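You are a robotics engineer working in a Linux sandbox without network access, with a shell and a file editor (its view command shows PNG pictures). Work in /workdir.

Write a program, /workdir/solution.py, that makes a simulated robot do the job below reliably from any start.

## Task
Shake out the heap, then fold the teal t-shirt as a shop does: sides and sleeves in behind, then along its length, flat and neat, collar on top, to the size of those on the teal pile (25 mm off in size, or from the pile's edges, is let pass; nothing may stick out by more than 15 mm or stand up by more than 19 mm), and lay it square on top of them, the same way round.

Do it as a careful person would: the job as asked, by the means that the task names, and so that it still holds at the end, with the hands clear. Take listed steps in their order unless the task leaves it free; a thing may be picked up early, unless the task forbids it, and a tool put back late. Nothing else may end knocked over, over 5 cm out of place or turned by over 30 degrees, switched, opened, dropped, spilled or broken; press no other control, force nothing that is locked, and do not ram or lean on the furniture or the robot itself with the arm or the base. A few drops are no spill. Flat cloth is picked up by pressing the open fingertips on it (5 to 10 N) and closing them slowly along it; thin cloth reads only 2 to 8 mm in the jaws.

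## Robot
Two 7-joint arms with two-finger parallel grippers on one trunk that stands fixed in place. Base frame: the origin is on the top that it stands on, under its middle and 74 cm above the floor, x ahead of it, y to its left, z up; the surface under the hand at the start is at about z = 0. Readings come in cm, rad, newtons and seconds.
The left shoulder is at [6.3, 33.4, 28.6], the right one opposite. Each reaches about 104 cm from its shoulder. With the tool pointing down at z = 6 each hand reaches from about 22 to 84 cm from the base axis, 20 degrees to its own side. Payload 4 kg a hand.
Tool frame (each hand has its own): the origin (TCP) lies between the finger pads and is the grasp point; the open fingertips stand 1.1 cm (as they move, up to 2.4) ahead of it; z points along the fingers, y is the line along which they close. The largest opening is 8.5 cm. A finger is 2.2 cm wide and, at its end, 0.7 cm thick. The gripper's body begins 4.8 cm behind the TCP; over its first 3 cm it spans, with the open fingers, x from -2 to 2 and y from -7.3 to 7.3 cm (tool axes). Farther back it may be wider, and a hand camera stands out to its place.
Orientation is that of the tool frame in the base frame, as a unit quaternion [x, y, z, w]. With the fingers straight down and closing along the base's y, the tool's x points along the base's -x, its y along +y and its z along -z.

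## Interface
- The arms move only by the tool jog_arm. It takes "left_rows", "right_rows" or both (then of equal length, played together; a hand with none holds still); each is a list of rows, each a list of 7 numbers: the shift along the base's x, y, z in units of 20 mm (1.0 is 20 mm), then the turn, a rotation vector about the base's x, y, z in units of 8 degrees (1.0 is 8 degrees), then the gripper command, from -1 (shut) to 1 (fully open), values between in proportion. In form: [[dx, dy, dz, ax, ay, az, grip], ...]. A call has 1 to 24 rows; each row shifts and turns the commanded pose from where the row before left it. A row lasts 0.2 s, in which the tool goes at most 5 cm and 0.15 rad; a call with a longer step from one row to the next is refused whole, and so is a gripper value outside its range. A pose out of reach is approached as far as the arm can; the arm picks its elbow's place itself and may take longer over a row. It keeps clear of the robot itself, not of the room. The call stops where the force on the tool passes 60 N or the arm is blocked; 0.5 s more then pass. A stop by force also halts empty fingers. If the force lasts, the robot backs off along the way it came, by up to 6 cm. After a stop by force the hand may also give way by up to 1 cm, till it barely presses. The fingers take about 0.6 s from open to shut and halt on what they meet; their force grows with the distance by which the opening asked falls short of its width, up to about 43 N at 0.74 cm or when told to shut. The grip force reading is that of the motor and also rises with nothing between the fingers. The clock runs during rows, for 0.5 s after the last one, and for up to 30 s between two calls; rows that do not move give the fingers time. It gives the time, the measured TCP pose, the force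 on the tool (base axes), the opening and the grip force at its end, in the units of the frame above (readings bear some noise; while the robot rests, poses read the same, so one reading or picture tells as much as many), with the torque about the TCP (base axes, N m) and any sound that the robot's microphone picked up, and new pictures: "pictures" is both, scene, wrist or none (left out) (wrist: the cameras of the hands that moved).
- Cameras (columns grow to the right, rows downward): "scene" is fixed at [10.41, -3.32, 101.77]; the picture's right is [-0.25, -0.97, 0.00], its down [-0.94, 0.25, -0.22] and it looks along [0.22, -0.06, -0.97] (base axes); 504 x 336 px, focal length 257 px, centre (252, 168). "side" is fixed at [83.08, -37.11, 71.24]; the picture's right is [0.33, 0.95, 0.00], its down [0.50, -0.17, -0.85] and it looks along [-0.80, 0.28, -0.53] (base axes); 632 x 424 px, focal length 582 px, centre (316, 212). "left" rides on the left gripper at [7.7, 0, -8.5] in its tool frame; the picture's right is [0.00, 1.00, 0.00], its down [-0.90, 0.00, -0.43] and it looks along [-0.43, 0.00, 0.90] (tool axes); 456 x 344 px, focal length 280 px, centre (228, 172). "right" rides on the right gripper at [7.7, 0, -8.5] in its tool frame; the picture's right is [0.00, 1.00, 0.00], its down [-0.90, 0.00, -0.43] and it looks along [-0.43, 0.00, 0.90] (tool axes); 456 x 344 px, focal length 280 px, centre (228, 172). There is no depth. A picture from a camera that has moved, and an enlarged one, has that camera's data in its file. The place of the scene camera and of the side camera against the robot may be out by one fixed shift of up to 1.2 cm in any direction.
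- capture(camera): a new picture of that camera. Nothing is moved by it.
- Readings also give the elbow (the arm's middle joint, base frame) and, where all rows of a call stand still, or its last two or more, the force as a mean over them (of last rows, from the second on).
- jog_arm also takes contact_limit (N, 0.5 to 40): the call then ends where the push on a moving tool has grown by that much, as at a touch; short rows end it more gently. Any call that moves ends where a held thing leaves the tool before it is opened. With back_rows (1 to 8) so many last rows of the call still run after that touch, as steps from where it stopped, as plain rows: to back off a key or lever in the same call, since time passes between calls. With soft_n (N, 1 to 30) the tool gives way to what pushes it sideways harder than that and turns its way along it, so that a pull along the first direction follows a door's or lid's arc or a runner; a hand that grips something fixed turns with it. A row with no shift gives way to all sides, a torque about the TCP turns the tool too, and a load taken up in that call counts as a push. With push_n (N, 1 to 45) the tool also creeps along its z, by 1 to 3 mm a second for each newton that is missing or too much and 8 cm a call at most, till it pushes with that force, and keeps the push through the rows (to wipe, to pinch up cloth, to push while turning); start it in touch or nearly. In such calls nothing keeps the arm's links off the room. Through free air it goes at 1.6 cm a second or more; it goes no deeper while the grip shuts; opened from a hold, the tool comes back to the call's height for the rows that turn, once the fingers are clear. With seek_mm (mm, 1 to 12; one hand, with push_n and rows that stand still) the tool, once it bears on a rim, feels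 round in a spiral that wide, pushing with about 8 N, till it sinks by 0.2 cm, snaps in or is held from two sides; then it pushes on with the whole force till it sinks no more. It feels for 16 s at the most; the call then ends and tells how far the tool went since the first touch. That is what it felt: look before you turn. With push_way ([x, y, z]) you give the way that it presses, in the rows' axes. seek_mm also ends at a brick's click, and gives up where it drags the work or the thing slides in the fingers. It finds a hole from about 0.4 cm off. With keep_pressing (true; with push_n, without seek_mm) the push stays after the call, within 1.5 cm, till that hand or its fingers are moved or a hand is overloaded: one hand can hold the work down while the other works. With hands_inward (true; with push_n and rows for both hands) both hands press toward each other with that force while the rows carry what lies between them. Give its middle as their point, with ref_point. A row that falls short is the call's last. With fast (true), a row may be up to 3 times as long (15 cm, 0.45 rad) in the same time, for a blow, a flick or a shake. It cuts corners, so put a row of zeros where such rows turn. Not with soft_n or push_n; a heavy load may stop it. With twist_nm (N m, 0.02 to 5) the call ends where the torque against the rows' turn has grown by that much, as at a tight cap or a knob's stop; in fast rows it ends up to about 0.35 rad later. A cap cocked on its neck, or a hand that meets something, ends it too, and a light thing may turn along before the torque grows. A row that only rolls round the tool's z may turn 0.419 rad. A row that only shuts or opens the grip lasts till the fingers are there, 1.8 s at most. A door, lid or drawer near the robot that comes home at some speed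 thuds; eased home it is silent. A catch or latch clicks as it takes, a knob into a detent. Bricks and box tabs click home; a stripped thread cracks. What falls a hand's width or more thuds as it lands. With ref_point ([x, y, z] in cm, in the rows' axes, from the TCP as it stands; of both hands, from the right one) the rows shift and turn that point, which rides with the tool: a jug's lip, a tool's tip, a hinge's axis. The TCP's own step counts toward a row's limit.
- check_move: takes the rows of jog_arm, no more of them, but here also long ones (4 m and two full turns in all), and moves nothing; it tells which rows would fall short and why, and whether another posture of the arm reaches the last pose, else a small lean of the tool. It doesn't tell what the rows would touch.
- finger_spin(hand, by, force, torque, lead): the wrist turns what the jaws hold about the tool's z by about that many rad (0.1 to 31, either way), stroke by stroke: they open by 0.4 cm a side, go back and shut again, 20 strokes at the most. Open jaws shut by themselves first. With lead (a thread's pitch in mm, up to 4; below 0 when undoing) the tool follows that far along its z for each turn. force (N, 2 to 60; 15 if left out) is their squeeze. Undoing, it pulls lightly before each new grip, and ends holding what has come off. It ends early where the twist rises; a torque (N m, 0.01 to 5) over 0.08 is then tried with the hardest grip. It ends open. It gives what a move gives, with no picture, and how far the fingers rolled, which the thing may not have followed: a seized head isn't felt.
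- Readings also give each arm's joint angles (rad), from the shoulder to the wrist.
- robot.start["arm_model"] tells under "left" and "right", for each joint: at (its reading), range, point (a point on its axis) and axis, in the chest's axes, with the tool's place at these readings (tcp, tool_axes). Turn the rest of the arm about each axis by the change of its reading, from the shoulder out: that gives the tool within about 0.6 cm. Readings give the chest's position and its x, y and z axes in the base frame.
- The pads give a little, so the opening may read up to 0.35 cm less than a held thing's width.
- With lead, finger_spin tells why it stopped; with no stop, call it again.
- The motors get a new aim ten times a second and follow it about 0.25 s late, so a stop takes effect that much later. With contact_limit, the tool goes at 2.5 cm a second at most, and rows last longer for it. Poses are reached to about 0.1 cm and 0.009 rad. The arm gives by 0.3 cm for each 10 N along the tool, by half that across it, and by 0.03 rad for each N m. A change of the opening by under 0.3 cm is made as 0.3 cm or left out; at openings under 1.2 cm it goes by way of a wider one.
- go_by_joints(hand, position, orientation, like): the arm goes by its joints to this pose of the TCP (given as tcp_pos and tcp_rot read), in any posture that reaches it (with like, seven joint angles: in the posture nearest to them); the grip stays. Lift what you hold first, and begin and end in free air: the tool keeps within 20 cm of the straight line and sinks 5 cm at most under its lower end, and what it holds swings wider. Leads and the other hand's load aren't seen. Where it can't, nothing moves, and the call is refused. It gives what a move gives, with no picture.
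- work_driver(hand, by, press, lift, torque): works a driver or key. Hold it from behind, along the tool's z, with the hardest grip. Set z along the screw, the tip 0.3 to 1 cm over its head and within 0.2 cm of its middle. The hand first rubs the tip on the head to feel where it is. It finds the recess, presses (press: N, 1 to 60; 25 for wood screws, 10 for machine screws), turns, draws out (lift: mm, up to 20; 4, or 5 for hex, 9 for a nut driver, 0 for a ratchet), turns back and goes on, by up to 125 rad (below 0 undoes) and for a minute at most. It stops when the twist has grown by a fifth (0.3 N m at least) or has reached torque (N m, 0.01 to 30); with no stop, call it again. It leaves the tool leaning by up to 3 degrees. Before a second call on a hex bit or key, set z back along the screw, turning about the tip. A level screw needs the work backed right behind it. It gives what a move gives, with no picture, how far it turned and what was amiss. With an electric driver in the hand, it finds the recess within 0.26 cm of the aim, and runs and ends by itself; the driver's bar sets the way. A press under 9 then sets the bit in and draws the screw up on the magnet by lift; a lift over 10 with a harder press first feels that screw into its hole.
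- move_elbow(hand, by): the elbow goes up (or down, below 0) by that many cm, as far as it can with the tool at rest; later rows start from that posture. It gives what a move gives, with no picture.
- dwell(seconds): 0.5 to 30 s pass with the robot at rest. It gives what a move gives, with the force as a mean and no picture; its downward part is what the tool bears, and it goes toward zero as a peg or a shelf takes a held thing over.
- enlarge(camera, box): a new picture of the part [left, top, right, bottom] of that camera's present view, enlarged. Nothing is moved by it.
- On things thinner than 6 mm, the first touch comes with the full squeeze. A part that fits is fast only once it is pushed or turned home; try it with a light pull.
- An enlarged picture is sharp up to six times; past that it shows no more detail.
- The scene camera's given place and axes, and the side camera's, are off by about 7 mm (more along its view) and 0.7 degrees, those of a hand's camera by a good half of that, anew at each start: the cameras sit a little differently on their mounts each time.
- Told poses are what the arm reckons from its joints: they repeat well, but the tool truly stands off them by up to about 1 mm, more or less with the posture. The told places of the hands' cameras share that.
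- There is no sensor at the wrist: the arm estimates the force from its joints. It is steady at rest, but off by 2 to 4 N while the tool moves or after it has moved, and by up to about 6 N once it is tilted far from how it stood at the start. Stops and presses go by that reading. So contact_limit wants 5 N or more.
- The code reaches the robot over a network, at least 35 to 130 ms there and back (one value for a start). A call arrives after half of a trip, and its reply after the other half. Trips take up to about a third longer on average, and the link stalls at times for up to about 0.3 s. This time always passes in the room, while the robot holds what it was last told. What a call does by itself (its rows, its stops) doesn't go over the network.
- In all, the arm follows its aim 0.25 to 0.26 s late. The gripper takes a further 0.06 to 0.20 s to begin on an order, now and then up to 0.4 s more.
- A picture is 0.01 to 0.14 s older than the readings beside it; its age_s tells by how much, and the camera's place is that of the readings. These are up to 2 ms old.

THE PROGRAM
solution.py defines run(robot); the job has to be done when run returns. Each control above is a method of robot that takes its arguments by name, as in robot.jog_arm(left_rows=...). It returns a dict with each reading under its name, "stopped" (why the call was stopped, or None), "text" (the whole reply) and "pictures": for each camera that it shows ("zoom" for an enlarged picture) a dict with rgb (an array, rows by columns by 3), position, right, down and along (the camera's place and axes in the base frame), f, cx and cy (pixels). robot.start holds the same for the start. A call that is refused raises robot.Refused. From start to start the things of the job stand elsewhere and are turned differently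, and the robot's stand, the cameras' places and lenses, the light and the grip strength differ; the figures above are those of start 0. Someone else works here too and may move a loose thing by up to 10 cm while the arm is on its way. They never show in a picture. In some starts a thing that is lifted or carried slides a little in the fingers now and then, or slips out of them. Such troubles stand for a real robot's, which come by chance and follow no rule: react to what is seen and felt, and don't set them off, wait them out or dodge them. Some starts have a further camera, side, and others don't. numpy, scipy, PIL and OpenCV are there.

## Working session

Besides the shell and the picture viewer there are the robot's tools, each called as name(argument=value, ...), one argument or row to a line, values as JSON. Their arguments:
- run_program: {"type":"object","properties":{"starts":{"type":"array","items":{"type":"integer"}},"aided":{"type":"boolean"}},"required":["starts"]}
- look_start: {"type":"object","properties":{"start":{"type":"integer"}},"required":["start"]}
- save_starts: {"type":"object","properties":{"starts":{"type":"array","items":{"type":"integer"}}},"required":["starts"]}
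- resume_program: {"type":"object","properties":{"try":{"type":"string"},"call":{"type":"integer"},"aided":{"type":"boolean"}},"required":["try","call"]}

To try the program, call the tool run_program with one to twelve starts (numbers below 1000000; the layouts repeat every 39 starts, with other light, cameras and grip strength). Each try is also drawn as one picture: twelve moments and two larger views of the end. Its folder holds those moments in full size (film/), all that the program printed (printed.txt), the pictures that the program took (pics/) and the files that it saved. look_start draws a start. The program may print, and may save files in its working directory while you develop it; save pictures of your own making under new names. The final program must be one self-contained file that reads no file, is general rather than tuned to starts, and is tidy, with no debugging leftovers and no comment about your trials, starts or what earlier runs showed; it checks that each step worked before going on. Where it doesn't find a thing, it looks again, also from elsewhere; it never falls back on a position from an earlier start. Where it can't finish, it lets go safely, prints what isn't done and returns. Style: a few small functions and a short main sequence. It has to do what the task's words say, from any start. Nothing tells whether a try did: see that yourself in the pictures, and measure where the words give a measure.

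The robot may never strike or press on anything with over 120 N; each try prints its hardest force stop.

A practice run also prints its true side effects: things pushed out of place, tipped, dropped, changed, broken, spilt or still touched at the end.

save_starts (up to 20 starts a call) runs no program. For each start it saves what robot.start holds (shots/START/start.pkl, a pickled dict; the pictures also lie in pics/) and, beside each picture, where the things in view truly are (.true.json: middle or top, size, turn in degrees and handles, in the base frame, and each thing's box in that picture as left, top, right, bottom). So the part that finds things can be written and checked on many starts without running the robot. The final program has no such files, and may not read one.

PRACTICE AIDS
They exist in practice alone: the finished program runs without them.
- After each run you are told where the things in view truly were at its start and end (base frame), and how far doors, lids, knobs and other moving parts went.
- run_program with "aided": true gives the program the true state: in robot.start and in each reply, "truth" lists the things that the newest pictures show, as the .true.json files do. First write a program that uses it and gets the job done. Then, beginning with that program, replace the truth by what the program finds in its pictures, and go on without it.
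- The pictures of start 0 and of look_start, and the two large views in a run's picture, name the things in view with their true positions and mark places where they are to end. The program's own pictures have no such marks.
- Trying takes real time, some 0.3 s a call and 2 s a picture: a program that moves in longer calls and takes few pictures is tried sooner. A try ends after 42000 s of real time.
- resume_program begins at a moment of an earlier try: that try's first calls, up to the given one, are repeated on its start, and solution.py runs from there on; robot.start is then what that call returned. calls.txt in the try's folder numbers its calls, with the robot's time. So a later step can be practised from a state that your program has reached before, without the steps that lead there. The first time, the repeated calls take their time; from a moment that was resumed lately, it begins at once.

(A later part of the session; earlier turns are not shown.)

```bash
cd /workdir && cat src/main.py
```

```text
# ---------------------------------------------------------------- looking round

def survey(arms, pile):
    pics = [arms.look("left", at_height(pile.middle, 50) + [dx, 0, 0], pile.middle + [dx / 3 - 6, 0, 0]) for dx in (-4, 8)]
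    arms.go("left", [54, pile.middle[1], 27], 0)
    return Relief(pics, pile)


def measure_pile(arms, pile):
    """Note where the pile stands now, with its size and its print; gives the picture taken of it."""
    pic = arms.look("left", at_height(pile.middle, 58) + [2, 0, 0], pile.middle - [6, 0, 0])
    vars(pile).update(vars(box_round(Plan(pic, pile.top - 0.7).keep_pile())))
    pile.hem_y = pile.middle[1] - 23 - np.clip(pile.middle[1] - 37, 0, 2)
    pile.print = survey(arms, pile).print_pose()
    note("pile", pile=pile)
    return pic


def find_pile(arms):
    """The pile; top is its height by touch, far the table's far end and hem_y a free line beside it."""
    arms.go("right", [45, -50, 45], 0)
    arms.go("left", [44, 12, 48], -20)
    pile = arms.search("left", ([38, 26, 70], [46, 8, 70], [34, 44, 70], [50, 26, 70]), lambda pic: box_round(Plan(pic, 3.0).keep_pile()))
    pile.top = arms.feel_height("left", pile.middle)
    pile.far = table_end(Plan(measure_pile(arms, pile), 0.0), pile.middle[1] - 32.5)
    note("far", far=pile.far)
    return pile


def see_shirt(pic, pile, z=0.5):
    plan, pile_seen = Plan(pic, z), SimpleNamespace(**vars(pile))
    pile_seen.middle = pile.middle + (pile.middle - at_height(plan.eye)) * 0.5 * pile.top / (plan.eye[2] - pile.top)
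    return plan.keep(~plan.inside(pile_seen, 1.5))


def overview(arms, pile):
    y = pile.hem_y - 33
    arms.move({"left": ([42, pile.middle[1] + 6, 38], -50, 1), "right": ([44, min(y, -25), 38], 0, -1)})
    plan = arms.search("right", ([39, y, 73], [48, y - 20, 66], [32, y + 12, 66]), lambda pic: see_shirt(pic, pile))
    arms.go("right", [46, -40, 36], -20)
    return plan


def find_tip(arms, pile, middle, leftward):
    """A place just inside the end of cloth that sticks out farthest, by preference leftward, and the way that it points."""
    eye = np.array([max(middle[0], 34), middle[1], 55])
    plan = see_shirt(arms.look("right", eye, at_height(middle) - [3, 0, 0], at_height(eye) - [6, -33, 0]), pile, 1.0)
    middle, rim = plan.xyz[plan.cloth].mean(0), plan.rim()
    reach = np.linalg.norm(rim - middle + [0, leftward, 0], axis=1) * (rim[:, 0] < pile.far - 1)
    tip = rim[np.linalg.norm(rim - rim[reach.argmax()], axis=1) < 1.5].mean(0)
    out = unit(tip - middle)
    return tip - 2.8 * out, bearing(out)


def find_collar(plan, shoulders=((3.5, -13), (3.5, 13)), near=None):
    """The middle of the collar's points, the way to the hem and the way to the far side."""
    origin, heading, score = plan.fit([shoulders[0], *COLLAR, shoulders[1]], range(63, 115, 3), near)
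    note("collar", neck=origin + 2.2 * way(heading), heading=heading, score=score, yellow=area(plan.yellow))
    require(score > 0.55, "the collar does not lie open")
    return origin, way(heading), way(heading - 90)


# ---------------------------------------------------------------- shaking out

def level_hand(heading):
    return tool(way(heading), -UP)


def facing(hand, p, heading):
    """Of heading and its opposite, the one that puts the camera on the side away from the arm's base."""
    outward = bearing(np.subtract(p, [6, 33 * SIDE[hand], 0]))
    return outward + (heading - outward + 90) % 180 - 90


def take_tip(arms, pile, leftward):
    """Take the shirt on the table by a tip with the right hand."""
    plan = overview(arms, pile)
    p, heading = find_tip(arms, pile, plan.xyz[plan.cloth].mean(0), leftward)
    arms.take({"right": (p, facing("right", p, heading))}, inward=-1.5 * way(heading))


def catch_lowest(arms, holder, catcher):
    """Lift the shirt high with one hand, shake it and take its lowest tip with the other; gives the hanging length."""
    side = SIDE[catcher]
    arms.move({holder: (at_height(arms.pos(holder), 22),)}, *[{holder: ([x, -8 * side, z], 30 * side)} for x, z in ((44, 60), (45, 99))])
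    arms.shake([holder])
    arms.go(catcher, [58, 40 * side, 27], level_hand(-100 * side))
    top, ahead = arms.pos(holder), way(-88 * side)
    for _ in range(3):
        arms.move({catcher: ([59, 16 * side, 27], level_hand(-115 * side), 1)})
        first = lowest_ray(arms.picture(catcher), top)
        require(np.linalg.norm(top - sum(first)) > 40, "the shirt does not hang out")
        arms.move({catcher: (sum(first) - 17 * ahead + 1.8 * UP, level_hand(-88 * side))})
        tip = meeting_point([first, lowest_ray(arms.picture(catcher), top)])
        note("tip", first=sum(first), tip=tip, length=np.linalg.norm(top - tip))
        if np.linalg.norm(tip - sum(first)) < 14:
            arms.move({catcher: (tip - 9 * ahead + 2 * UP,)}, {catcher: (tip + 0.5 * ahead + 2 * UP,)}, step=3)
            arms.set_grip([catcher], -1)
            arms.squeeze([catcher])
            if arms.width(catcher) > EMPTY:
                arms.laden.add(catcher)
                return np.linalg.norm(top - tip)
            arms.move({catcher: (tip - 15 * ahead, level_hand(-88 * side), 1)})
    raise Trouble("the lowest tip was not caught")


def lay_diagonal(arms, pile, holder, catcher):
    """Shake the shirt by the held place and the one farthest from it, lay it down toward the robot and free the right hand."""
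    length, side = catch_lowest(arms, holder, catcher), SIDE[catcher]
    x0, left = min(55, pile.far - 10), pile.hem_y - 1
    x1, right = max(22, x0 - 30), left - min(68, length - 7)
    y = {"left": left, "right": right}

    def both(x, z):
        return {"left": ([x, left, z], 70), "right": ([x, right, z], 0 if holder == "right" else V.twist)}

    arms.move({holder: ([44, (y[holder] - 8 * side) / 2, 80], 10),
               catcher: ([46, max(y[catcher], -35), 42], tool([0.4, -0.8 * side, -1], way(80 * side)))}, both(x0, 54))
    arms.shake(HANDS)
    if holder == "left": peek("diag")
    arms.move(both(x0 - 1, 44), both(x1, 13))
    arms.set_grip(["right"], 0.2)
    arms.move({"right": ([x1 + 6, right + 4, 30], -10, 1)})
    require(length > 57, "the shirt was not held across its diagonal")
    return see_shirt(arms.look("right", [x0 - 3, right + 26, 54], [x0 - 9, right + 26, 0]), pile)


def bare_shoulder(arms, pile):
    """Lay the shirt down by its diagonal till a sleeve lies open on the side of the hem's corner that the left hand holds.

    Gives a place on that sleeve's shoulder and the heading to the hem.
    """
    for holder, catcher in (("right", "left"), ("left", "right"), ("left", "right")):
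        plan = lay_diagonal(arms, pile, holder, catcher)
        origin, heading, score = plan.fit(SLEEVE, range(90, 181, 3))
        off = origin + LENGTH * way(heading) + HALF_HEM * way(heading - 90) - at_height(arms.pos("left"))
        note("diagonal", neck=origin + 2.2 * way(heading), heading=heading, score=score, yellow=area(plan.yellow), off=off)
        if score > 0.58 and heading > 127 and np.linalg.norm(off - [-13, 4, 0]) < 9 and not (V.force and holder == "right" and arms.state["t"] > 200):
            return origin + 8.8 * way(heading) + 21 * way(heading - 90), heading
    raise Trouble("no sleeve lies open")


def along_y(left, right, camera=-90, rise=0.0):
    """Legs for two hands that hold a line of the shirt across the robot."""
    return lambda x, z: {"left": ([x, left, z + rise], camera), "right": ([x, right, z], -90)}


def take_shoulder(arms, pile):
    """With the hem's corner in the left hand, take the shoulder on the same side and lift both."""
    (p, heading), left = bare_shoulder(arms, pile), pile.hem_y - 1
    arms.take({"right": (p, heading - 180)})
    arms.move({"right": (p + [-3, -6, 18], heading - 190), "left": ([33, left, 26], 70)}, along_y(left, left - 54, 70, 1.5)(44, 59))
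    return along_y(left, arms.stretch(), 70, 1.5)


def draw_over_edge(arms, pile, both):
    """Shake the shirt by the held line and draw it over the table's far edge, so that it lies flat with that line near the robot."""
    x = np.clip(max(pile.far - 52, pile.hem_y + 2), 15, 22)
    arms.move(both(46, 58))
    arms.shake(HANDS)
    arms.move(both(pile.far + 8, 54), both(pile.far + 9, 27), both(pile.far - 11, 20), both(x + 3, 7), both(x, 3.5))
    arms.release(HANDS)
    return overview(arms, pile)


def take_far_line(arms, pile, plan, half, taper=0.0):
    """Pinch the flat shirt at the shoulder, half from its middle, and at the hem, nearer to it by taper, and lift that line."""
    origin, u, far = find_collar(plan, ((4.3, -15), (3.5, 13)))
    side = plan.edge(plan.edge(origin + 30 * u + 5 * far, u) - 8 * u, far)
    half = min(half, pile.far - 4 - max(origin[0], side[0] - HALF_HEM))
    on_line = side - (HALF_HEM + 0.3 - half + 0.9 * taper) * far
    shoulder = origin + (0.42 * half) * u + half * far
    u = unit(on_line - shoulder)
    hem = plan.edge(on_line - 8 * u, u) - 2.5 * u
    note("line", side=side, shoulder=shoulder, hem=hem, length=np.linalg.norm(hem - shoulder), area=area(plan.cloth))
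    require(50 < np.linalg.norm(hem - shoulder) < 63, "the shirt does not lie flat")
    arms.take({"left": (hem, bearing(-u)), "right": (shoulder, bearing(-u))}, {"left": 0.265 if half < 18 else 0.21}, -1.5 * u)
    length, left = (arms.pos("left") - arms.pos("right")) @ u, pile.hem_y - 2.5
    slack = along_y(left, left - length + 1)
    arms.move(slack((shoulder[0] + hem[0]) / 2 - 6, 20), slack(48, 57))
    return along_y(left, left - length - 2)


def shake_out(arms, pile):
    """Make the shirt that the right hand holds lie flat, front up, with its collar to the right."""
    plan = draw_over_edge(arms, pile, take_shoulder(arms, pile))
    note("flat", area=area(plan.cloth), yellow=area(plan.yellow))
    if V.cycles and arms.state["t"] > 300:
        return plan
    if area(plan.yellow) < 12:
        plan = draw_over_edge(arms, pile, take_far_line(arms, pile, plan, 20.2))
    require(area(plan.yellow) >= 12, "the shirt does not lie front up")
    return plan


# ---------------------------------------------------------------- folding

def fold_first_side(arms, pile, plan):
    """Lift the shirt by its first crease and lay it on its front, which leaves that side and its sleeve folded in."""
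    return draw_over_edge(arms, pile, take_far_line(arms, pile, plan, pile.width / 2 + V.half, V.taper))


def sleeve_end(plan, pile, origin, u, far):
    """The edge of the far sleeve beside its tip, or as far out as a finger can stand on the table."""
    cloth = plan.xyz[plan.cloth]
    cloth = cloth[(cloth[:, 0] < pile.far - 2.5 - V.side_open + V.side_bite) & ((cloth - origin) @ u < 34)]
    along, out = (cloth - origin) @ u, (cloth - origin) @ far
    tip = along[out > out.max() - 1.5]
    return origin + min(tip.min() + 2.5, tip.mean()) * u + (out.max() - 0.4) * far


def fold_second_side(arms, pile, plan):
    """Fold the far side and its sleeve in, a little more at the hem, which is to lie hidden."""
    origin, u, far = find_collar(plan, ((4.3, -15), (3.0, 12)))
    near = [plan.edge(origin + d * u, -far) for d in (9, 59)]
    corner = plan.edge(plan.edge(origin + 40 * u + 14 * far, u) - 2.6 * u, far)
    edges = {"right": sleeve_end(plan, pile, origin, u, far), "left": corner}
    note("half", near=[(n - origin) @ far for n in near], edges=[[(p - origin) @ u, (p - origin) @ far] for p in edges.values()])
    soft(abs((origin - near[0]) @ far - pile.width / 2) < 2.7 and abs((corner - near[1]) @ far - HALF_HEM - pile.width / 2) < 4.5,
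         "the first side is not folded in")
    heading = bearing(near[1] - near[0]) - 90
    far = way(heading)
    tips = arms.scoop(edges, heading + 180, V.side_open, V.side_bite, 0.13)
    beyond = {hand: (p - near[0]) @ far - pile.width - V.wider + V.narrow * ((p - origin) @ u - 6) / 59 for hand, p in tips.items()}

    def both(share, shift=STILL):
        leg = {}
        for hand, p in tips.items():
            r = beyond[hand] - V.short * share
            z = 0.8 + (V.side_z - 0.8) * share + 0.8 * max(r, 4) * np.sin(np.pi * share)
            leg[hand] = (p + (r * np.cos(np.pi * share) - beyond[hand]) * far + z * UP + shift, pitched(heading, heading - 90, (V.lean + 8) * share - 8))
        return by_tips(leg, ROLL)

    arms.move(*[both(k / 6) for k in range(1, 7)], step=3.5)
    arms.lay_edge(lambda shift: both(1, shift), STILL, -V.sweep * far, V.side_let)
    plan = overview(arms, pile)
    strip = box_round(plan)
    note("strip", box=strip, sides=[[((plan.xyz[plan.cloth] - near[0]) @ far)[abs((plan.xyz[plan.cloth] - origin) @ u - d) < 1].min(initial=99), ((plan.xyz[plan.cloth] - near[0]) @ far)[abs((plan.xyz[plan.cloth] - origin) @ u - d) < 1].max(initial=-99)] for d in (8, 20, 34, 48, 62)])
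    soft(abs(strip.width - pile.width) < 3 and abs(strip.length - LENGTH) < 4, "the second side is not folded in")
    return plan


def take_corners(arms, plan, middle, u, far_hand, side_in, **scoop):
    """Take the end that lies from middle along u, side_in from its corners; gives the middle between the hands and half their span."""
    end, edges = plan.edge(middle, u), {}
    for hand in HANDS:
        out = way(bearing(u) - 90) * (1 if hand == far_hand else -1)
        side = plan.edge(end - 4.5 * u + 6 * out, out)
        edges[hand] = plan.edge(side - 2.5 * out - 3 * u, u) + (2.5 - side_in) * out
    spare = max(0, 19 - np.linalg.norm(np.subtract(*edges.values()))) / 2 * unit(np.subtract(*edges.values()))
    note("corners", edges=list(edges.values()))
    tips = list(arms.scoop({hand: p + SIDE[hand] * spare for hand, p in edges.items()}, bearing(-u), **scoop).values())
    return np.mean(tips, 0), np.linalg.norm(np.subtract(*tips)) / 2


def fold_length(arms, pile, plan):
    """Take the strip's hem, draw the strip along the table and lay the hem on the shoulders; gives where it then lies."""
    origin, u, far = find_collar(plan)
    high, low = (np.mean([plan.edge(origin + d * u + 6 * far * (s > 0), s * far) for s in (1, -1)], 0) for d in (8, 62))
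    middle, half = take_corners(arms, plan, low, unit(low - high), "right", V.hem_in, opening=V.hem_open, bite=V.hem_bite, least=0.19, level=0.6)
    x, y = min(42, pile.far - 17), min(pile.middle[1] - 52, -22)

    def both(p, heading=-90, pitch=0):
        return by_tips({hand: (p - SIDE[hand] * (half + 0.3) * way(heading + 90),
                               pitched(heading, heading + 90, max(pitch, -10) if hand == "left" else pitch)) for hand in HANDS})

    arms.move(both([x, middle[1] + 4, 12.5]), both([x + 1, y + 46, 29.5], pitch=-15))
    arms.move(both([x, y + 35, 27.5], -93), both([x - 1, y + 26, 23.5], -95), both([x - 1, y + 18, 18.5], -95), step=3.5)
    origin = find_collar(see_shirt(arms.picture("right"), pile, 0.2), ((3.0, -12), (3.0, 12)), np.array([x - 3, y - 2, 0]))[0]
    u = unit([x + 2.5, y + 46, 0] - origin)
    last = origin + (2 * pile.length - LENGTH + V.hem_at + V.hem_bite) * u + V.delta * way(bearing(u) + 90) + 2.5 * UP
    arms.move(both(last + 4 * u + 7 * UP, bearing(-u), -8), both(last, bearing(-u), -25), step=3)
    arms.lay_edge(lambda p: both(p, bearing(-u), -25), last, -5 * u, 4.0)
    return origin + pile.length / 2 * u, u


def check_packet(arms, pile, middle, u):
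    """The folded shirt's rectangle on the table, with its heading from the collar to the fold, and its plan."""
    arms.move({"right": ([46, -48, 24], 0, 1), "left": ([38, middle[1], 24], 0, 1)})
    plan = see_shirt(arms.look("left", at_height(middle, 50) + [2, 0, 0], middle - [4, 0, 0]), pile, 1.3)
    box = box_round(plan)
    box.heading = bearing(way(box.heading) * np.sign(way(box.heading) @ u))
    note("packet", box=box)
    soft(abs(box.length - pile.length) < 2.3 and abs(box.width - pile.width) < 2.4, "the folded shirt is not of the pile's size")
    return box, plan


# ---------------------------------------------------------------- laying it on the pile

def lay_on_pile(arms, pile, box, plan):
    """Lift the folded shirt by the corners of its fold, turn its front to the robot and lay it on the pile, collar first."""
    with suppress(Trouble):
        measure_pile(arms, pile)
    u, e, bite, turn = way(box.heading), way(pile.heading), V.fold_bite, box.heading - 180
    arms.move({"left": (at_height(box.middle + 17 * u, 24) + [12, 0, 0], 0, 1)})
    middle, half = take_corners(arms, plan, box.middle, u, "left", V.fold_in, opening=V.fold_open, bite=bite, least=0.44, level=1.1)
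    hang, lifted = pile.top + box.length + 2.5 - bite, middle - 12 * u
    start = pile.middle - V.start * e + V.left * way(pile.heading + 90)
    last = pile.middle + (box.length / 2 + 1.6 - bite) * e + V.last_left * way(pile.heading + 90) + (pile.top + V.put_z) * UP

    def both(p, heading=pile.heading, pitch=-25):
        return by_tips({hand: (p + SIDE[hand] * (half + 0.2) * way(heading + 90), pitched(heading, heading + 90, pitch)) for hand in HANDS},
                       PITCH if p[2] < 20 else None)

    arms.move(both(middle - u + 12 * UP, turn, 0), both(middle - 7 * u + 26 * UP, turn, 0), step=3)
    arms.move(*[both(lifted + (start - lifted) * [share ** 2, share, 0] + (hang + 4.5) * UP, turn + (pile.heading - turn) * turned, -25 * share ** 2)
                for share, turned in ((0, 0.25), (0.25, 0.5), (0.5, 0.75), (0.75, 1), (0.95, 1), (1, 1))], step=3.5)
    peek("over", ("scene",))
    arms.move(*[both(start + ahead * e + (hang - down) * UP) for ahead, down in ((2, 0), (7.5, 6.5), (15.5, 13.5))],
              both(last - 9 * e + 9.5 * UP), both(last - 3 * e + 3 * UP), both(last), step=2.8)
    peek("put", ("left",))
    arms.lay_edge(both, last, 5 * e, 4.5)
    arms.move(both(at_height(last - 4 * e, 24)))
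    arms.move({"right": ([42, -25, 35], 10, 1), "left": ([42, pile.middle[1] + 4, 35], 0, 1)})


def pat(arms, pile, relief, cells):
    """Press these cells down with the left hand's fingertips, which stand along the nearest edge."""
    legs = []
    for across, _, cell in sorted((abs(relief.u[c]) > 11, relief.u[c] + 3 * relief.v[c], c) for c in cells):
        p = at_height(relief.xyz[cell], pile.top + V.pat_z)
        legs += [{"left": (*by_tips({"left": (p + z * UP, pile.heading if across else pile.heading - 90)}, ROLL)["left"], grip_for(V.pat_open))} for z in (7, 0, 0, 7)]
    arms.move({"left": (legs[0]["left"][0] + 6 * UP, *legs[0]["left"][1:])}, *legs, step=3.5)
    arms.move({"left": (arms.pos("left") + 12 * UP,)})


def pat_flat(arms, pile):
    """Pat down what stands up; gives the last look at the pile."""
    tag("end")
    relief = survey(arms, pile)
    for k, least in enumerate((0.5, 0.55, 0.9, 1.3, 1.3)):
        cells = relief.lumps(pile, least)
        note("lumps", lumps=[[relief.u[c], relief.v[c], relief.z[c]] for c in cells], faults=faults(relief, pile))
        if cells:
            pat(arms, pile, relief, cells)
            tag(f"pat{k}")
            relief = survey(arms, pile)
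    tag(None)
    return relief


def faults(relief, pile):
    """The measures of the laid shirt that are off by more than is let pass."""
    shirt, (shift, _, turn) = relief.shirt_on(pile), relief.print_pose() - pile.print
    rows = abs(relief.u[:, 0] - 1.5) < pile.length / 2 - 5
    left, right = (np.where(shirt, s * relief.v, 0)[rows].max(1) - pile.width / 2 for s in (1, -1))
    end = np.where(shirt, relief.u, 0)[:, abs(relief.v[0]) < pile.width / 2 - 4].max(0) - pile.length / 2
    bulge = max((edge - np.polyval(np.polyfit(range(len(edge)), edge, 1), range(len(edge)))).max() for edge in (left, right, end))
    measures = {"collar": (shift + 0.7, 2.2), "fold": (end.max() - 0.9, 2.2), "length": (end.max() - shift - 2.2, 2.2),
                "left side": (left.max(), 2.3), "right side": (right.max(), 2.3), "width": ((left + right).max() - 0.3, 2.3),
                "turn": (turn, 6), "outline": (bulge, 1.4), "height": (relief.excess(pile).max(), 1.8)}
    note("measures", **{k.replace(" ", "_"): v[0] for k, v in measures.items()})
    return [name for name, (off, most) in measures.items() if abs(off) > most]


# ---------------------------------------------------------------- starting over

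def put_down(arms, pile):
    """Free both hands. One that holds the shirt lays it on the table, the held place leftmost."""
    holder = min(arms.laden, default=None)
    for hand in HANDS:
        if hand != holder:
            arms.set_grip([hand], 1)
            with suppress(Trouble):
                arms.move({hand: (at_height(arms.pos(hand), max(arms.pos(hand)[2], 24)),)})
            arms.park(hand)
    if holder:
        x = min(46, pile.far - 15)
        places = (at_height(arms.pos(holder), 45), [x, -8, 80], [x, -24, 80], [x, -24, 45], [x - 17, -8, 5])
        with suppress(Trouble):
            arms.move({holder: (places[0],)}, *[{holder: (p, 0)} for p in places[1:]])
            arms.release([holder])
        arms.laden.clear()
        put_down(arms, pile)


def take_again(arms, pile):
    """Take the shirt anew with the right hand: by the collar's end if it lies on the pile, else by a tip."""
    leftward = 8 if arms.laden else -8
    put_down(arms, pile)
    relief = survey(arms, pile)
    raised = ndimage.binary_erosion(relief.cloth & (relief.z > pile.top + 0.6), iterations=5)
    if area(raised) < 40:
        return take_tip(arms, pile, leftward)
    collar = pile.middle + (1.8 - pile.length / 2) * way(pile.heading) - 7 * way(pile.heading + 90)
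    p = min(relief.xyz[raised], key=lambda p: np.linalg.norm(p - collar))
    note("back", p=p, collar=collar)
    p += unit(collar - p) * min(3.5, np.linalg.norm(collar - p))
    arms.park("left")
    arms.go("right", [44, 0, 32], 50)
    arms.take({"right": (p, pile.heading + 70)}, inward=2 * way(pile.heading), level=pile.top + 1.5)


# ---------------------------------------------------------------- the job

def do_job(robot):
    arms, pile = Arms(robot), None
    for turn in range(V.rounds):
        try:
            if pile:
                take_again(arms, pile)
            else:
                pile = find_pile(arms)
                take_tip(arms, pile, 0)
            plan = shake_out(arms, pile)
            if V.cycles and arms.state["t"] > 300:
                if arms.state["t"] > V.redo_until: break
                continue
            plan = fold_first_side(arms, pile, plan)
            plan = fold_second_side(arms, pile, plan)
            packet = check_packet(arms, pile, *fold_length(arms, pile, plan))
            lay_on_pile(arms, pile, *packet)
            amiss = ", ".join(faults(pat_flat(arms, pile), pile))
            note("result", amiss=amiss)
            low_view(arms, pile)
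            if not amiss and not V.cycles or arms.state["t"] > V.redo_until:
                break
        except (Trouble, robot.Refused) as trouble:
            amiss = str(trouble)
            L("TROUBLE", amiss); print("trouble:", amiss); peek("trouble")
            if arms.state["t"] > V.retry_until:
                break
    with suppress(Trouble, robot.Refused):
        put_down(arms, pile)
    print(f"Not done: {amiss}" if amiss else "The shirt lies folded on the pile.")
```

```bash
cd /workdir && ls old runs tools model; ls runs/020* | head -50; cat /tmp/k.py | head -80
```

```text
model:
cloth.py
down.pkl
packet1.35_0.01.pkl
packet1.35_0.04.pkl
packet1.6_0.01.pkl
pk.pkl
strip1.4.pkl
strip2.0.pkl
t0.py
t1.py
t2.py
t3.py
t4.py
t5.py
up.pkl

old:
src12
src15
src16
src17
src18
src19
src8

runs:
002_start1
004_start0
005_start1
005_start16
005_start30
006_start0
006_start1
006_start12
006_start16
006_start23
006_start28
006_start3
006_start34
006_start5
006_start6
006_start7
006_start9
007_start0
007_start1
007_start12
007_start16
007_start23
007_start28
007_start3
007_start34
007_start5
007_start6
007_start7
007_start9
008_start0
008_start1
008_start13
008_start19
008_start21
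008_start23
008_start25
008_start30
008_start36
008_start6
008_start7
008_start8
009_start0
009_start1
009_start13
009_start19
009_start2
009_start23
009_start25
009_start3
009_start30
009_start5
009_start7
009_start8
010_start7
011_start23
012_start0
012_start1
012_start13
012_start19
012_start2
012_start21
012_start23
012_start25
012_start3
012_start30
012_start7
012_start8
013_start0
014_start0
014_start12
014_start13
014_start19
014_start2
014_start21
014_start23
014_start25
014_start30
014_start6
014_start7
014_start8
015_start0
015_start12
015_start13
015_start19
015_start2
015_start21
015_start23
015_start25
015_start30
015_start6
015_start7
015_start8
016_start0
016_start12
016_start13
016_start19
016_start2
016_start21
016_start23
016_start25
016_start30
016_start6
016_start7
016_start8
017_start0
017_start12
017_start13
017_start19
017_start2
017_start21
017_start23
017_start25
017_start30
017_start6
017_start7
017_start8
018_start0
018_start12
018_start13
018_start19
018_start2
018_start21
018_start23
018_start25
018_start30
018_start6
018_start7
018_start8
019_start41
019_start42
019_start49
019_start50
019_start53
019_start57
019_start58
019_start61
019_start65
019_start66
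019_start72
019_start74
020_start101
020_start103
020_start108
020_start78
020_start80
020_start84
020_start85
020_start86
020_start90
020_start91
020_start97
020_start99

tools:
build.sh
common.py
diag.py
endbox.py
endnum.py
fake.py
faketruth.py
foldaim.py
grips.py
hang.py
hm.py
k0.py
last.py
lg.py
nth.py
pics.py
pk.py
pknum.py
rp.py
sheet.py
sheet2.py
stereo.py
t1.py
t2.py
runs/020_start101:
calls.txt
film
film.png
log.txt
pics
printed.txt
solution.py

runs/020_start103:
calls.txt
film
film.png
log.txt
pics
printed.txt
solution.py

runs/020_start108:
calls.txt
film
film.png
log.txt
pics
printed.txt
solution.py

runs/020_start78:
calls.txt
film
film.png
log.txt
pics
printed.txt
solution.py

runs/020_start80:
calls.txt
film
film.png
log.txt
pics
printed.txt
solution.py

runs/020_start84:
calls.txt
film
film.png
log.txt
import sys,re,numpy as np; sys.path.insert(0,'/workdir/tools')
from rp import *
from types import SimpleNamespace as NS
G={}; exec(open('/workdir/src/core.py').read(),G); way=G['way']; bearing=G['bearing']
rows=[]
for run in (19,20):
  for sid in sids(run):
    log=open(f'/workdir/runs/{int(run):03d}_start{sid}/log.txt').read()
    P=pics(run,sid); g=lambda pat:[p for p in P if re.search(pat,p[0])]
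    if not g('^end'): continue
    c,yaw=max(eval(re.search(r'## true (.*)',log).group(1)),key=lambda p:p[0][2]); a=(yaw+180)%180-90
    f=lambda p:np.r_[(np.array(p[:2])-c[:2])@np.array([way(a)[:2],way(a+90)[:2]]).T]
    ln=[l for l in log.splitlines() if 'lay_on_pile/take_corners/scoop/take/pinch' in l][-1]
    Lp,Rp=[np.array(eval(x))[:2] for x in re.findall(r'\| (\[.*?\])',ln)]; w=re.findall(r'w([\d.]+)/',ln)
    d=(Lp-Rp)/np.linalg.norm(Lp-Rp); mid=(Lp+Rp)/2
    pk=g('check_packet')[0]; t=pk[2]
    pl=G['Plan'](load(pk[1]),1.3); pl.keep(np.linalg.norm(pl.xyz[...,:2]-(mid+np.array(t['neck'][:2]))/2,axis=-1)<23)
    cl=pl.xyz[pl.cloth][:,:2]-mid; n=np.array([d[1],-d[0]]); al,la=cl@n,cl@d
    sides=lambda lo,hi:(la[(al>lo)&(al<hi)].max(),la[(al>lo)&(al<hi)].min())
    s0,s1=sides(0,3),sides(al.max()-9,al.max()-6)
    tn=(np.array(t['neck'][:2])-mid)@d
    pm=re.findall(r'## pile pile=\{middle=(\[.*?\]) heading=(\S+)',log)[-1]; pe=f(eval(pm[0]))[1]; he=float(pm[1])-a
    V=eval(re.search(r'start \d+ (.*)',log).group(1))
    aim=pe-17*np.radians(he)+V['left']
    ov,put,end,fin=g('^over')[0][2],g('^put')[0][2],g('^end')[0][2],g('^(end|pat)')[-1][2]
    m=dict(x.split('=') for x in re.findall(r'## measures (.*)',log)[-1].split())
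    B=np.array([f(p) for p in fin['box']]); s=B[np.argsort(B[:,0])]; far=s[2:][np.argsort(s[2:,1])]
    rot=np.degrees(np.arctan2(far[0,0]-far[1,0],far[1,1]-far[0,1]))-he
    rows.append([tn,np.mean(s1),f(ov['neck'])[1]-aim,f(put['neck'])[1]-aim,f(fin['neck'])[1]-aim,rot,float(m['turn']),float(w[0])-float(w[1])])
    print(run,sid,'neck_tab %.1f fold %.1f/%.1f shoulders %.1f/%.1f | hang %.1f put %.1f end %.1f fin %.1f | rot %.1f turn %s  w %s farc %.1f'%(tn,*s0,*s1,f(ov['neck'])[1]-aim,f(put['neck'])[1]-aim,f(end['neck'])[1]-aim,f(fin['neck'])[1]-aim,rot,m['turn'],w,far[:,1].mean()-pe-V.get('last_left',0)-17*np.radians(he)))
R=np.array(rows); print(np.corrcoef(R.T).round(2)); print(R.mean(0).round(2),R.std(0).round(2))
```

```bash
cd /workdir && cat tools/endbox.py && python tools/endbox.py 19 20 && python /tmp/k.py
```

```text
"""truth after the last pat in the pile's frame"""
import sys,re,numpy as np; sys.path.insert(0,'/workdir/tools')
from rp import pics,sids
for run in sys.argv[1:]:
  for sid in sids(run):
    log=open(f'/workdir/runs/{int(run):03d}_start{sid}/log.txt').read()
    P=eval(re.search(r'## true (.*)',log).group(1))
    L=[p for p in pics(run,sid) if re.search('^(end|pat)',p[0]) and p[2]]
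    if not L or not P: continue
    c,yaw=max(P,key=lambda p:p[0][2]); a=np.radians((yaw+180)%180-90)
    f=lambda p:np.r_[(np.array(p[:2])-c[:2])@np.array([[np.cos(a),-np.sin(a)],[np.sin(a),np.cos(a)]])].round(1)
    t=L[-1][2]; B=np.array([f(p) for p in t['box']]); s=B[np.argsort(B[:,0])]; near,far=s[:2][np.argsort(s[:2,1])],s[2:][np.argsort(s[2:,1])]
    m=re.findall(r'## measures (.*)',log)[-1]; m=dict(x.split('=') for x in m.split())
    pm=re.findall(r'## pile pile=\{middle=(\[.*?\]) heading=(\S+)',log)[-1]
    print(run,sid,f"near={near.tolist()} far={far.tolist()} top={t['top']} neck={f(t['neck']).tolist()} | L{m['left_side']} R{m['right_side']} W{m['width']} T{m['turn']} pileerr={f(eval(pm[0])).tolist()} {float(pm[1])-np.degrees(a):.1f}")
19 50 near=[[-15.4, -11.5], [-14.5, 13.5]] far=[[18.7, -13.3], [18.6, 13.5]] top=7.4 neck=[-16.9, 1.9] | L0.15 R-0.05 W-0.2 T-0.07 pileerr=[0.4, -0.1] -0.4
19 53 near=[[-14.7, -14.0], [-15.0, 15.1]] far=[[19.6, -13.3], [18.4, 13.9]] top=6.8 neck=[-15.9, 0.5] | L1.15 R0.95 W1.8 T-0.92 pileerr=[0.6, 0.1] -1.0
19 57 near=[[-14.3, -12.6], [-14.5, 16.9]] far=[[19.9, -12.9], [19.0, 13.6]] top=7.1 neck=[-16.5, 1.6] | L2.2 R2.0 W3.6 T-1.48 pileerr=[0.7, 0.7] -0.0
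19 61 near=[[-16.3, -11.7], [-16.8, 15.4]] far=[[17.3, -12.3], [16.0, 15.2]] top=6.9 neck=[-17.8, 0.3] | L2.48 R-0.42 W1.45 T0.62 pileerr=[0.1, 0.7] 1.3
19 65 near=[[-12.7, -13.5], [-16.3, 16.1]] far=[[19.9, -10.9], [17.8, 15.2]] top=7.0 neck=[-16.3, 1.7] | L2.5 R-0.4 W1.5 T1.12 pileerr=[0.1, 1.1] 1.0
19 74 near=[[-14.3, -12.7], [-16.2, 13.6]] far=[[19.5, -12.2], [17.6, 13.9]] top=7.2 neck=[-16.4, -0.6] | L-0.08 R-0.28 W-0.66 T4.34 pileerr=[0.4, 0.2] 0.4
20 78 near=[[-15.9, -14.2], [-15.9, 12.6]] far=[[18.5, -14.3], [18.5, 12.6]] top=7.5 neck=[-17.1, -0.1] | L1.75 R2.45 W3.9 T1.09 pileerr=[0.6, 0.1] -0.0
20 80 near=[[-13.0, -15.4], [-14.0, 12.9]] far=[[21.6, -14.4], [19.0, 13.6]] top=6.9 neck=[-14.5, -3.2] | L-0.01 R2.19 W1.57 T7.54 pileerr=[0.5, -0.0] 0.1
20 84 near=[[-15.3, -12.7], [-13.8, 11.5]] far=[[20.2, -14.6], [17.9, 12.4]] top=7.1 neck=[-14.0, -4.9] | L1.3 R1.7 W1.8 T3.57 pileerr=[0.3, -0.2] -1.0
20 85 near=[[-14.8, -14.3], [-14.4, 16.2]] far=[[19.5, -13.4], [18.2, 13.7]] top=7.0 neck=[-15.9, -0.1] | L1.63 R0.83 W2.16 T1.76 pileerr=[0.7, 0.9] -0.6
20 86 near=[[-14.4, -15.0], [-15.6, 9.9]] far=[[20.1, -13.8], [18.8, 11.7]] top=7.4 neck=[-15.8, -2.1] | L-0.2 R1.7 W0.6 T2.3 pileerr=[0.0, 0.0] -1.0
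20 91 near=[[-17.2, -12.1], [-15.5, 15.7]] far=[[18.6, -14.7], [19.5, 13.3]] top=7.3 neck=[-17.8, 2.6] | L1.43 R0.33 W1.47 T-4.41 pileerr=[0.0, 0.0] -1.4
20 97 near=[[-14.0, -14.7], [-14.8, 11.2]] far=[[19.5, -13.7], [17.3, 13.3]] top=7.1 neck=[-15.2, -2.8] | L0.22 R1.52 W1.45 T4.07 pileerr=[-0.3, -0.4] -0.2
20 99 near=[[-14.9, -13.1], [-13.4, 13.6]] far=[[18.1, -14.7], [18.6, 12.0]] top=7.0 neck=[-14.9, 1.2] | L0.91 R1.31 W1.62 T-1.52 pileerr=[0.7, -0.1] -0.1
20 101 near=[[-15.0, -14.6], [-15.6, 12.7]] far=[[17.8, -14.9], [17.7, 12.4]] top=6.9 neck=[-16.5, -1.3] | L0.25 R2.45 W1.5 T-0.64 pileerr=[0.4, -0.0] -2.0
20 103 near=[[-13.5, -15.6], [-14.9, 12.0]] far=[[18.4, -14.7], [18.0, 12.1]] top=7.2 neck=[-15.5, -2.7] | L0.7 R2.6 W2.7 T5.2 pileerr=[0.3, -0.1] 0.0
20 108 near=[[-12.4, -14.9], [-14.7, 13.8]] far=[[20.5, -14.0], [18.2, 14.3]] top=7.0 neck=[-14.6, -1.0] | L0.95 R1.65 W2.31 T2.82 pileerr=[0.2, 0.5] 0.7
19 50 neck_tab 1.5 fold 13.6/-13.6 shoulders 13.9/-12.5 | hang 1.5 put 1.2 end 0.9 fin 0.9 | rot 0.6 turn -0.07  w ['0.75', '0.85'] farc 0.4
19 53 neck_tab 0.8 fold 14.0/-14.3 shoulders 13.7/-13.2 | hang 1.2 put 0.6 end -0.7 fin -0.9 | rot 3.4 turn -0.92  w ['0.85', '0.85'] farc 0.5
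19 57 neck_tab 0.6 fold 13.7/-13.8 shoulders 13.4/-13.2 | hang 0.6 put -0.7 end -0.1 fin -0.1 | rot 1.9 turn -1.48  w ['0.71', '0.64'] farc -0.3
19 61 neck_tab 0.2 fold 13.6/-13.9 shoulders 13.4/-14.6 | hang -0.8 put -1.1 end -1.1 fin -1.0 | rot 1.4 turn 0.62  w ['0.81', '0.83'] farc 0.4
19 65 neck_tab 1.8 fold 13.6/-13.9 shoulders 13.5/-14.6 | hang 1.1 put 0.5 end 0.0 fin -0.1 | rot 3.5 turn 1.12  w ['0.79', '0.68'] farc 0.8
19 74 neck_tab -0.3 fold 13.1/-13.3 shoulders 12.9/-13.5 | hang -1.0 put -1.4 end -1.5 fin -1.7 | rot 3.7 turn 4.34  w ['0.73', '0.77'] farc 0.5
20 78 neck_tab -0.5 fold 14.0/-14.0 shoulders 13.7/-13.6 | hang 0.3 put -0.1 end -0.4 fin -0.5 | rot 0.0 turn 1.09  w ['0.68', '0.76'] farc -0.3
20 80 neck_tab -1.4 fold 14.2/-14.3 shoulders 12.9/-14.8 | hang -0.8 put -2.5 end -3.4 fin -3.4 | rot 5.3 turn 7.54  w ['0.85', '0.69'] farc 0.2
20 84 neck_tab -2.0 fold 13.2/-13.7 shoulders 11.3/-14.7 | hang -1.7 put -4.3 end -5.2 fin -5.2 | rot 5.9 turn 3.57  w ['0.8', '0.8'] farc 0.0
20 85 neck_tab -0.2 fold 13.6/-13.9 shoulders 12.2/-14.0 | hang 0.5 put -0.1 end -1.4 fin -1.5 | rot 3.3 turn 1.76  w ['0.73', '0.63'] farc -0.0
20 86 neck_tab -0.0 fold 12.8/-13.0 shoulders 11.3/-14.1 | hang -0.3 put -2.0 end -2.7 fin -2.7 | rot 3.8 turn 2.3  w ['0.81', '0.73'] farc -0.1
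20 91 neck_tab 0.9 fold 14.4/-14.4 shoulders 14.1/-13.8 | hang 1.9 put 2.1 end 1.8 fin 1.9 | rot -0.4 turn -4.41  w ['0.76', '0.72'] farc 0.4
20 97 neck_tab -0.3 fold 13.5/-13.7 shoulders 12.1/-14.0 | hang 0.4 put -0.9 end -2.6 fin -2.8 | rot 4.8 turn 4.07  w ['0.88', '0.8'] farc 0.8
20 99 neck_tab -0.2 fold 13.7/-14.2 shoulders 13.3/-14.2 | hang 1.6 put 1.2 end 1.2 fin 0.9 | rot -1.1 turn -1.52  w ['0.72', '0.89'] farc -0.6
20 101 neck_tab -1.0 fold 13.6/-13.8 shoulders 12.6/-14.1 | hang -0.6 put -1.3 end -1.9 fin -2.2 | rot 2.1 turn -0.64  w ['0.8', '0.84'] farc -0.1
20 103 neck_tab 0.2 fold 13.4/-13.6 shoulders 13.4/-13.6 | hang 0.0 put -1.1 end -2.8 fin -2.9 | rot 0.9 turn 5.2  w ['0.84', '0.84'] farc -0.6
20 108 neck_tab 0.1 fold 13.9/-14.3 shoulders 13.4/-14.0 | hang -0.3 put -0.6 end -1.4 fin -1.6 | rot 4.1 turn 2.82  w ['0.71', '0.84'] farc 0.0
[[ 1.    0.68  0.73  0.76  0.74 -0.41 -0.49 -0.02]
 [ 0.68  1.    0.65  0.75  0.75 -0.64 -0.47 -0.38]
 [ 0.73  0.65  1.    0.93  0.84 -0.61 -0.66 -0.11]
 [ 0.76  0.75  0.93  1.    0.93 -0.71 -0.7  -0.28]
 [ 0.74  0.75  0.84  0.93  1.   -0.77 -0.78 -0.31]
 [-0.41 -0.64 -0.61 -0.71 -0.77  1.    0.65  0.51]
 [-0.49 -0.47 -0.66 -0.7  -0.78  0.65  1.    0.3 ]
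 [-0.02 -0.38 -0.11 -0.28 -0.31  0.51  0.3   1.  ]]
[ 0.01 -0.44  0.22 -0.62 -1.36  2.54  1.49  0.  ] [0.92 0.61 1.02 1.51 1.74 2.01 2.85 0.09]
```

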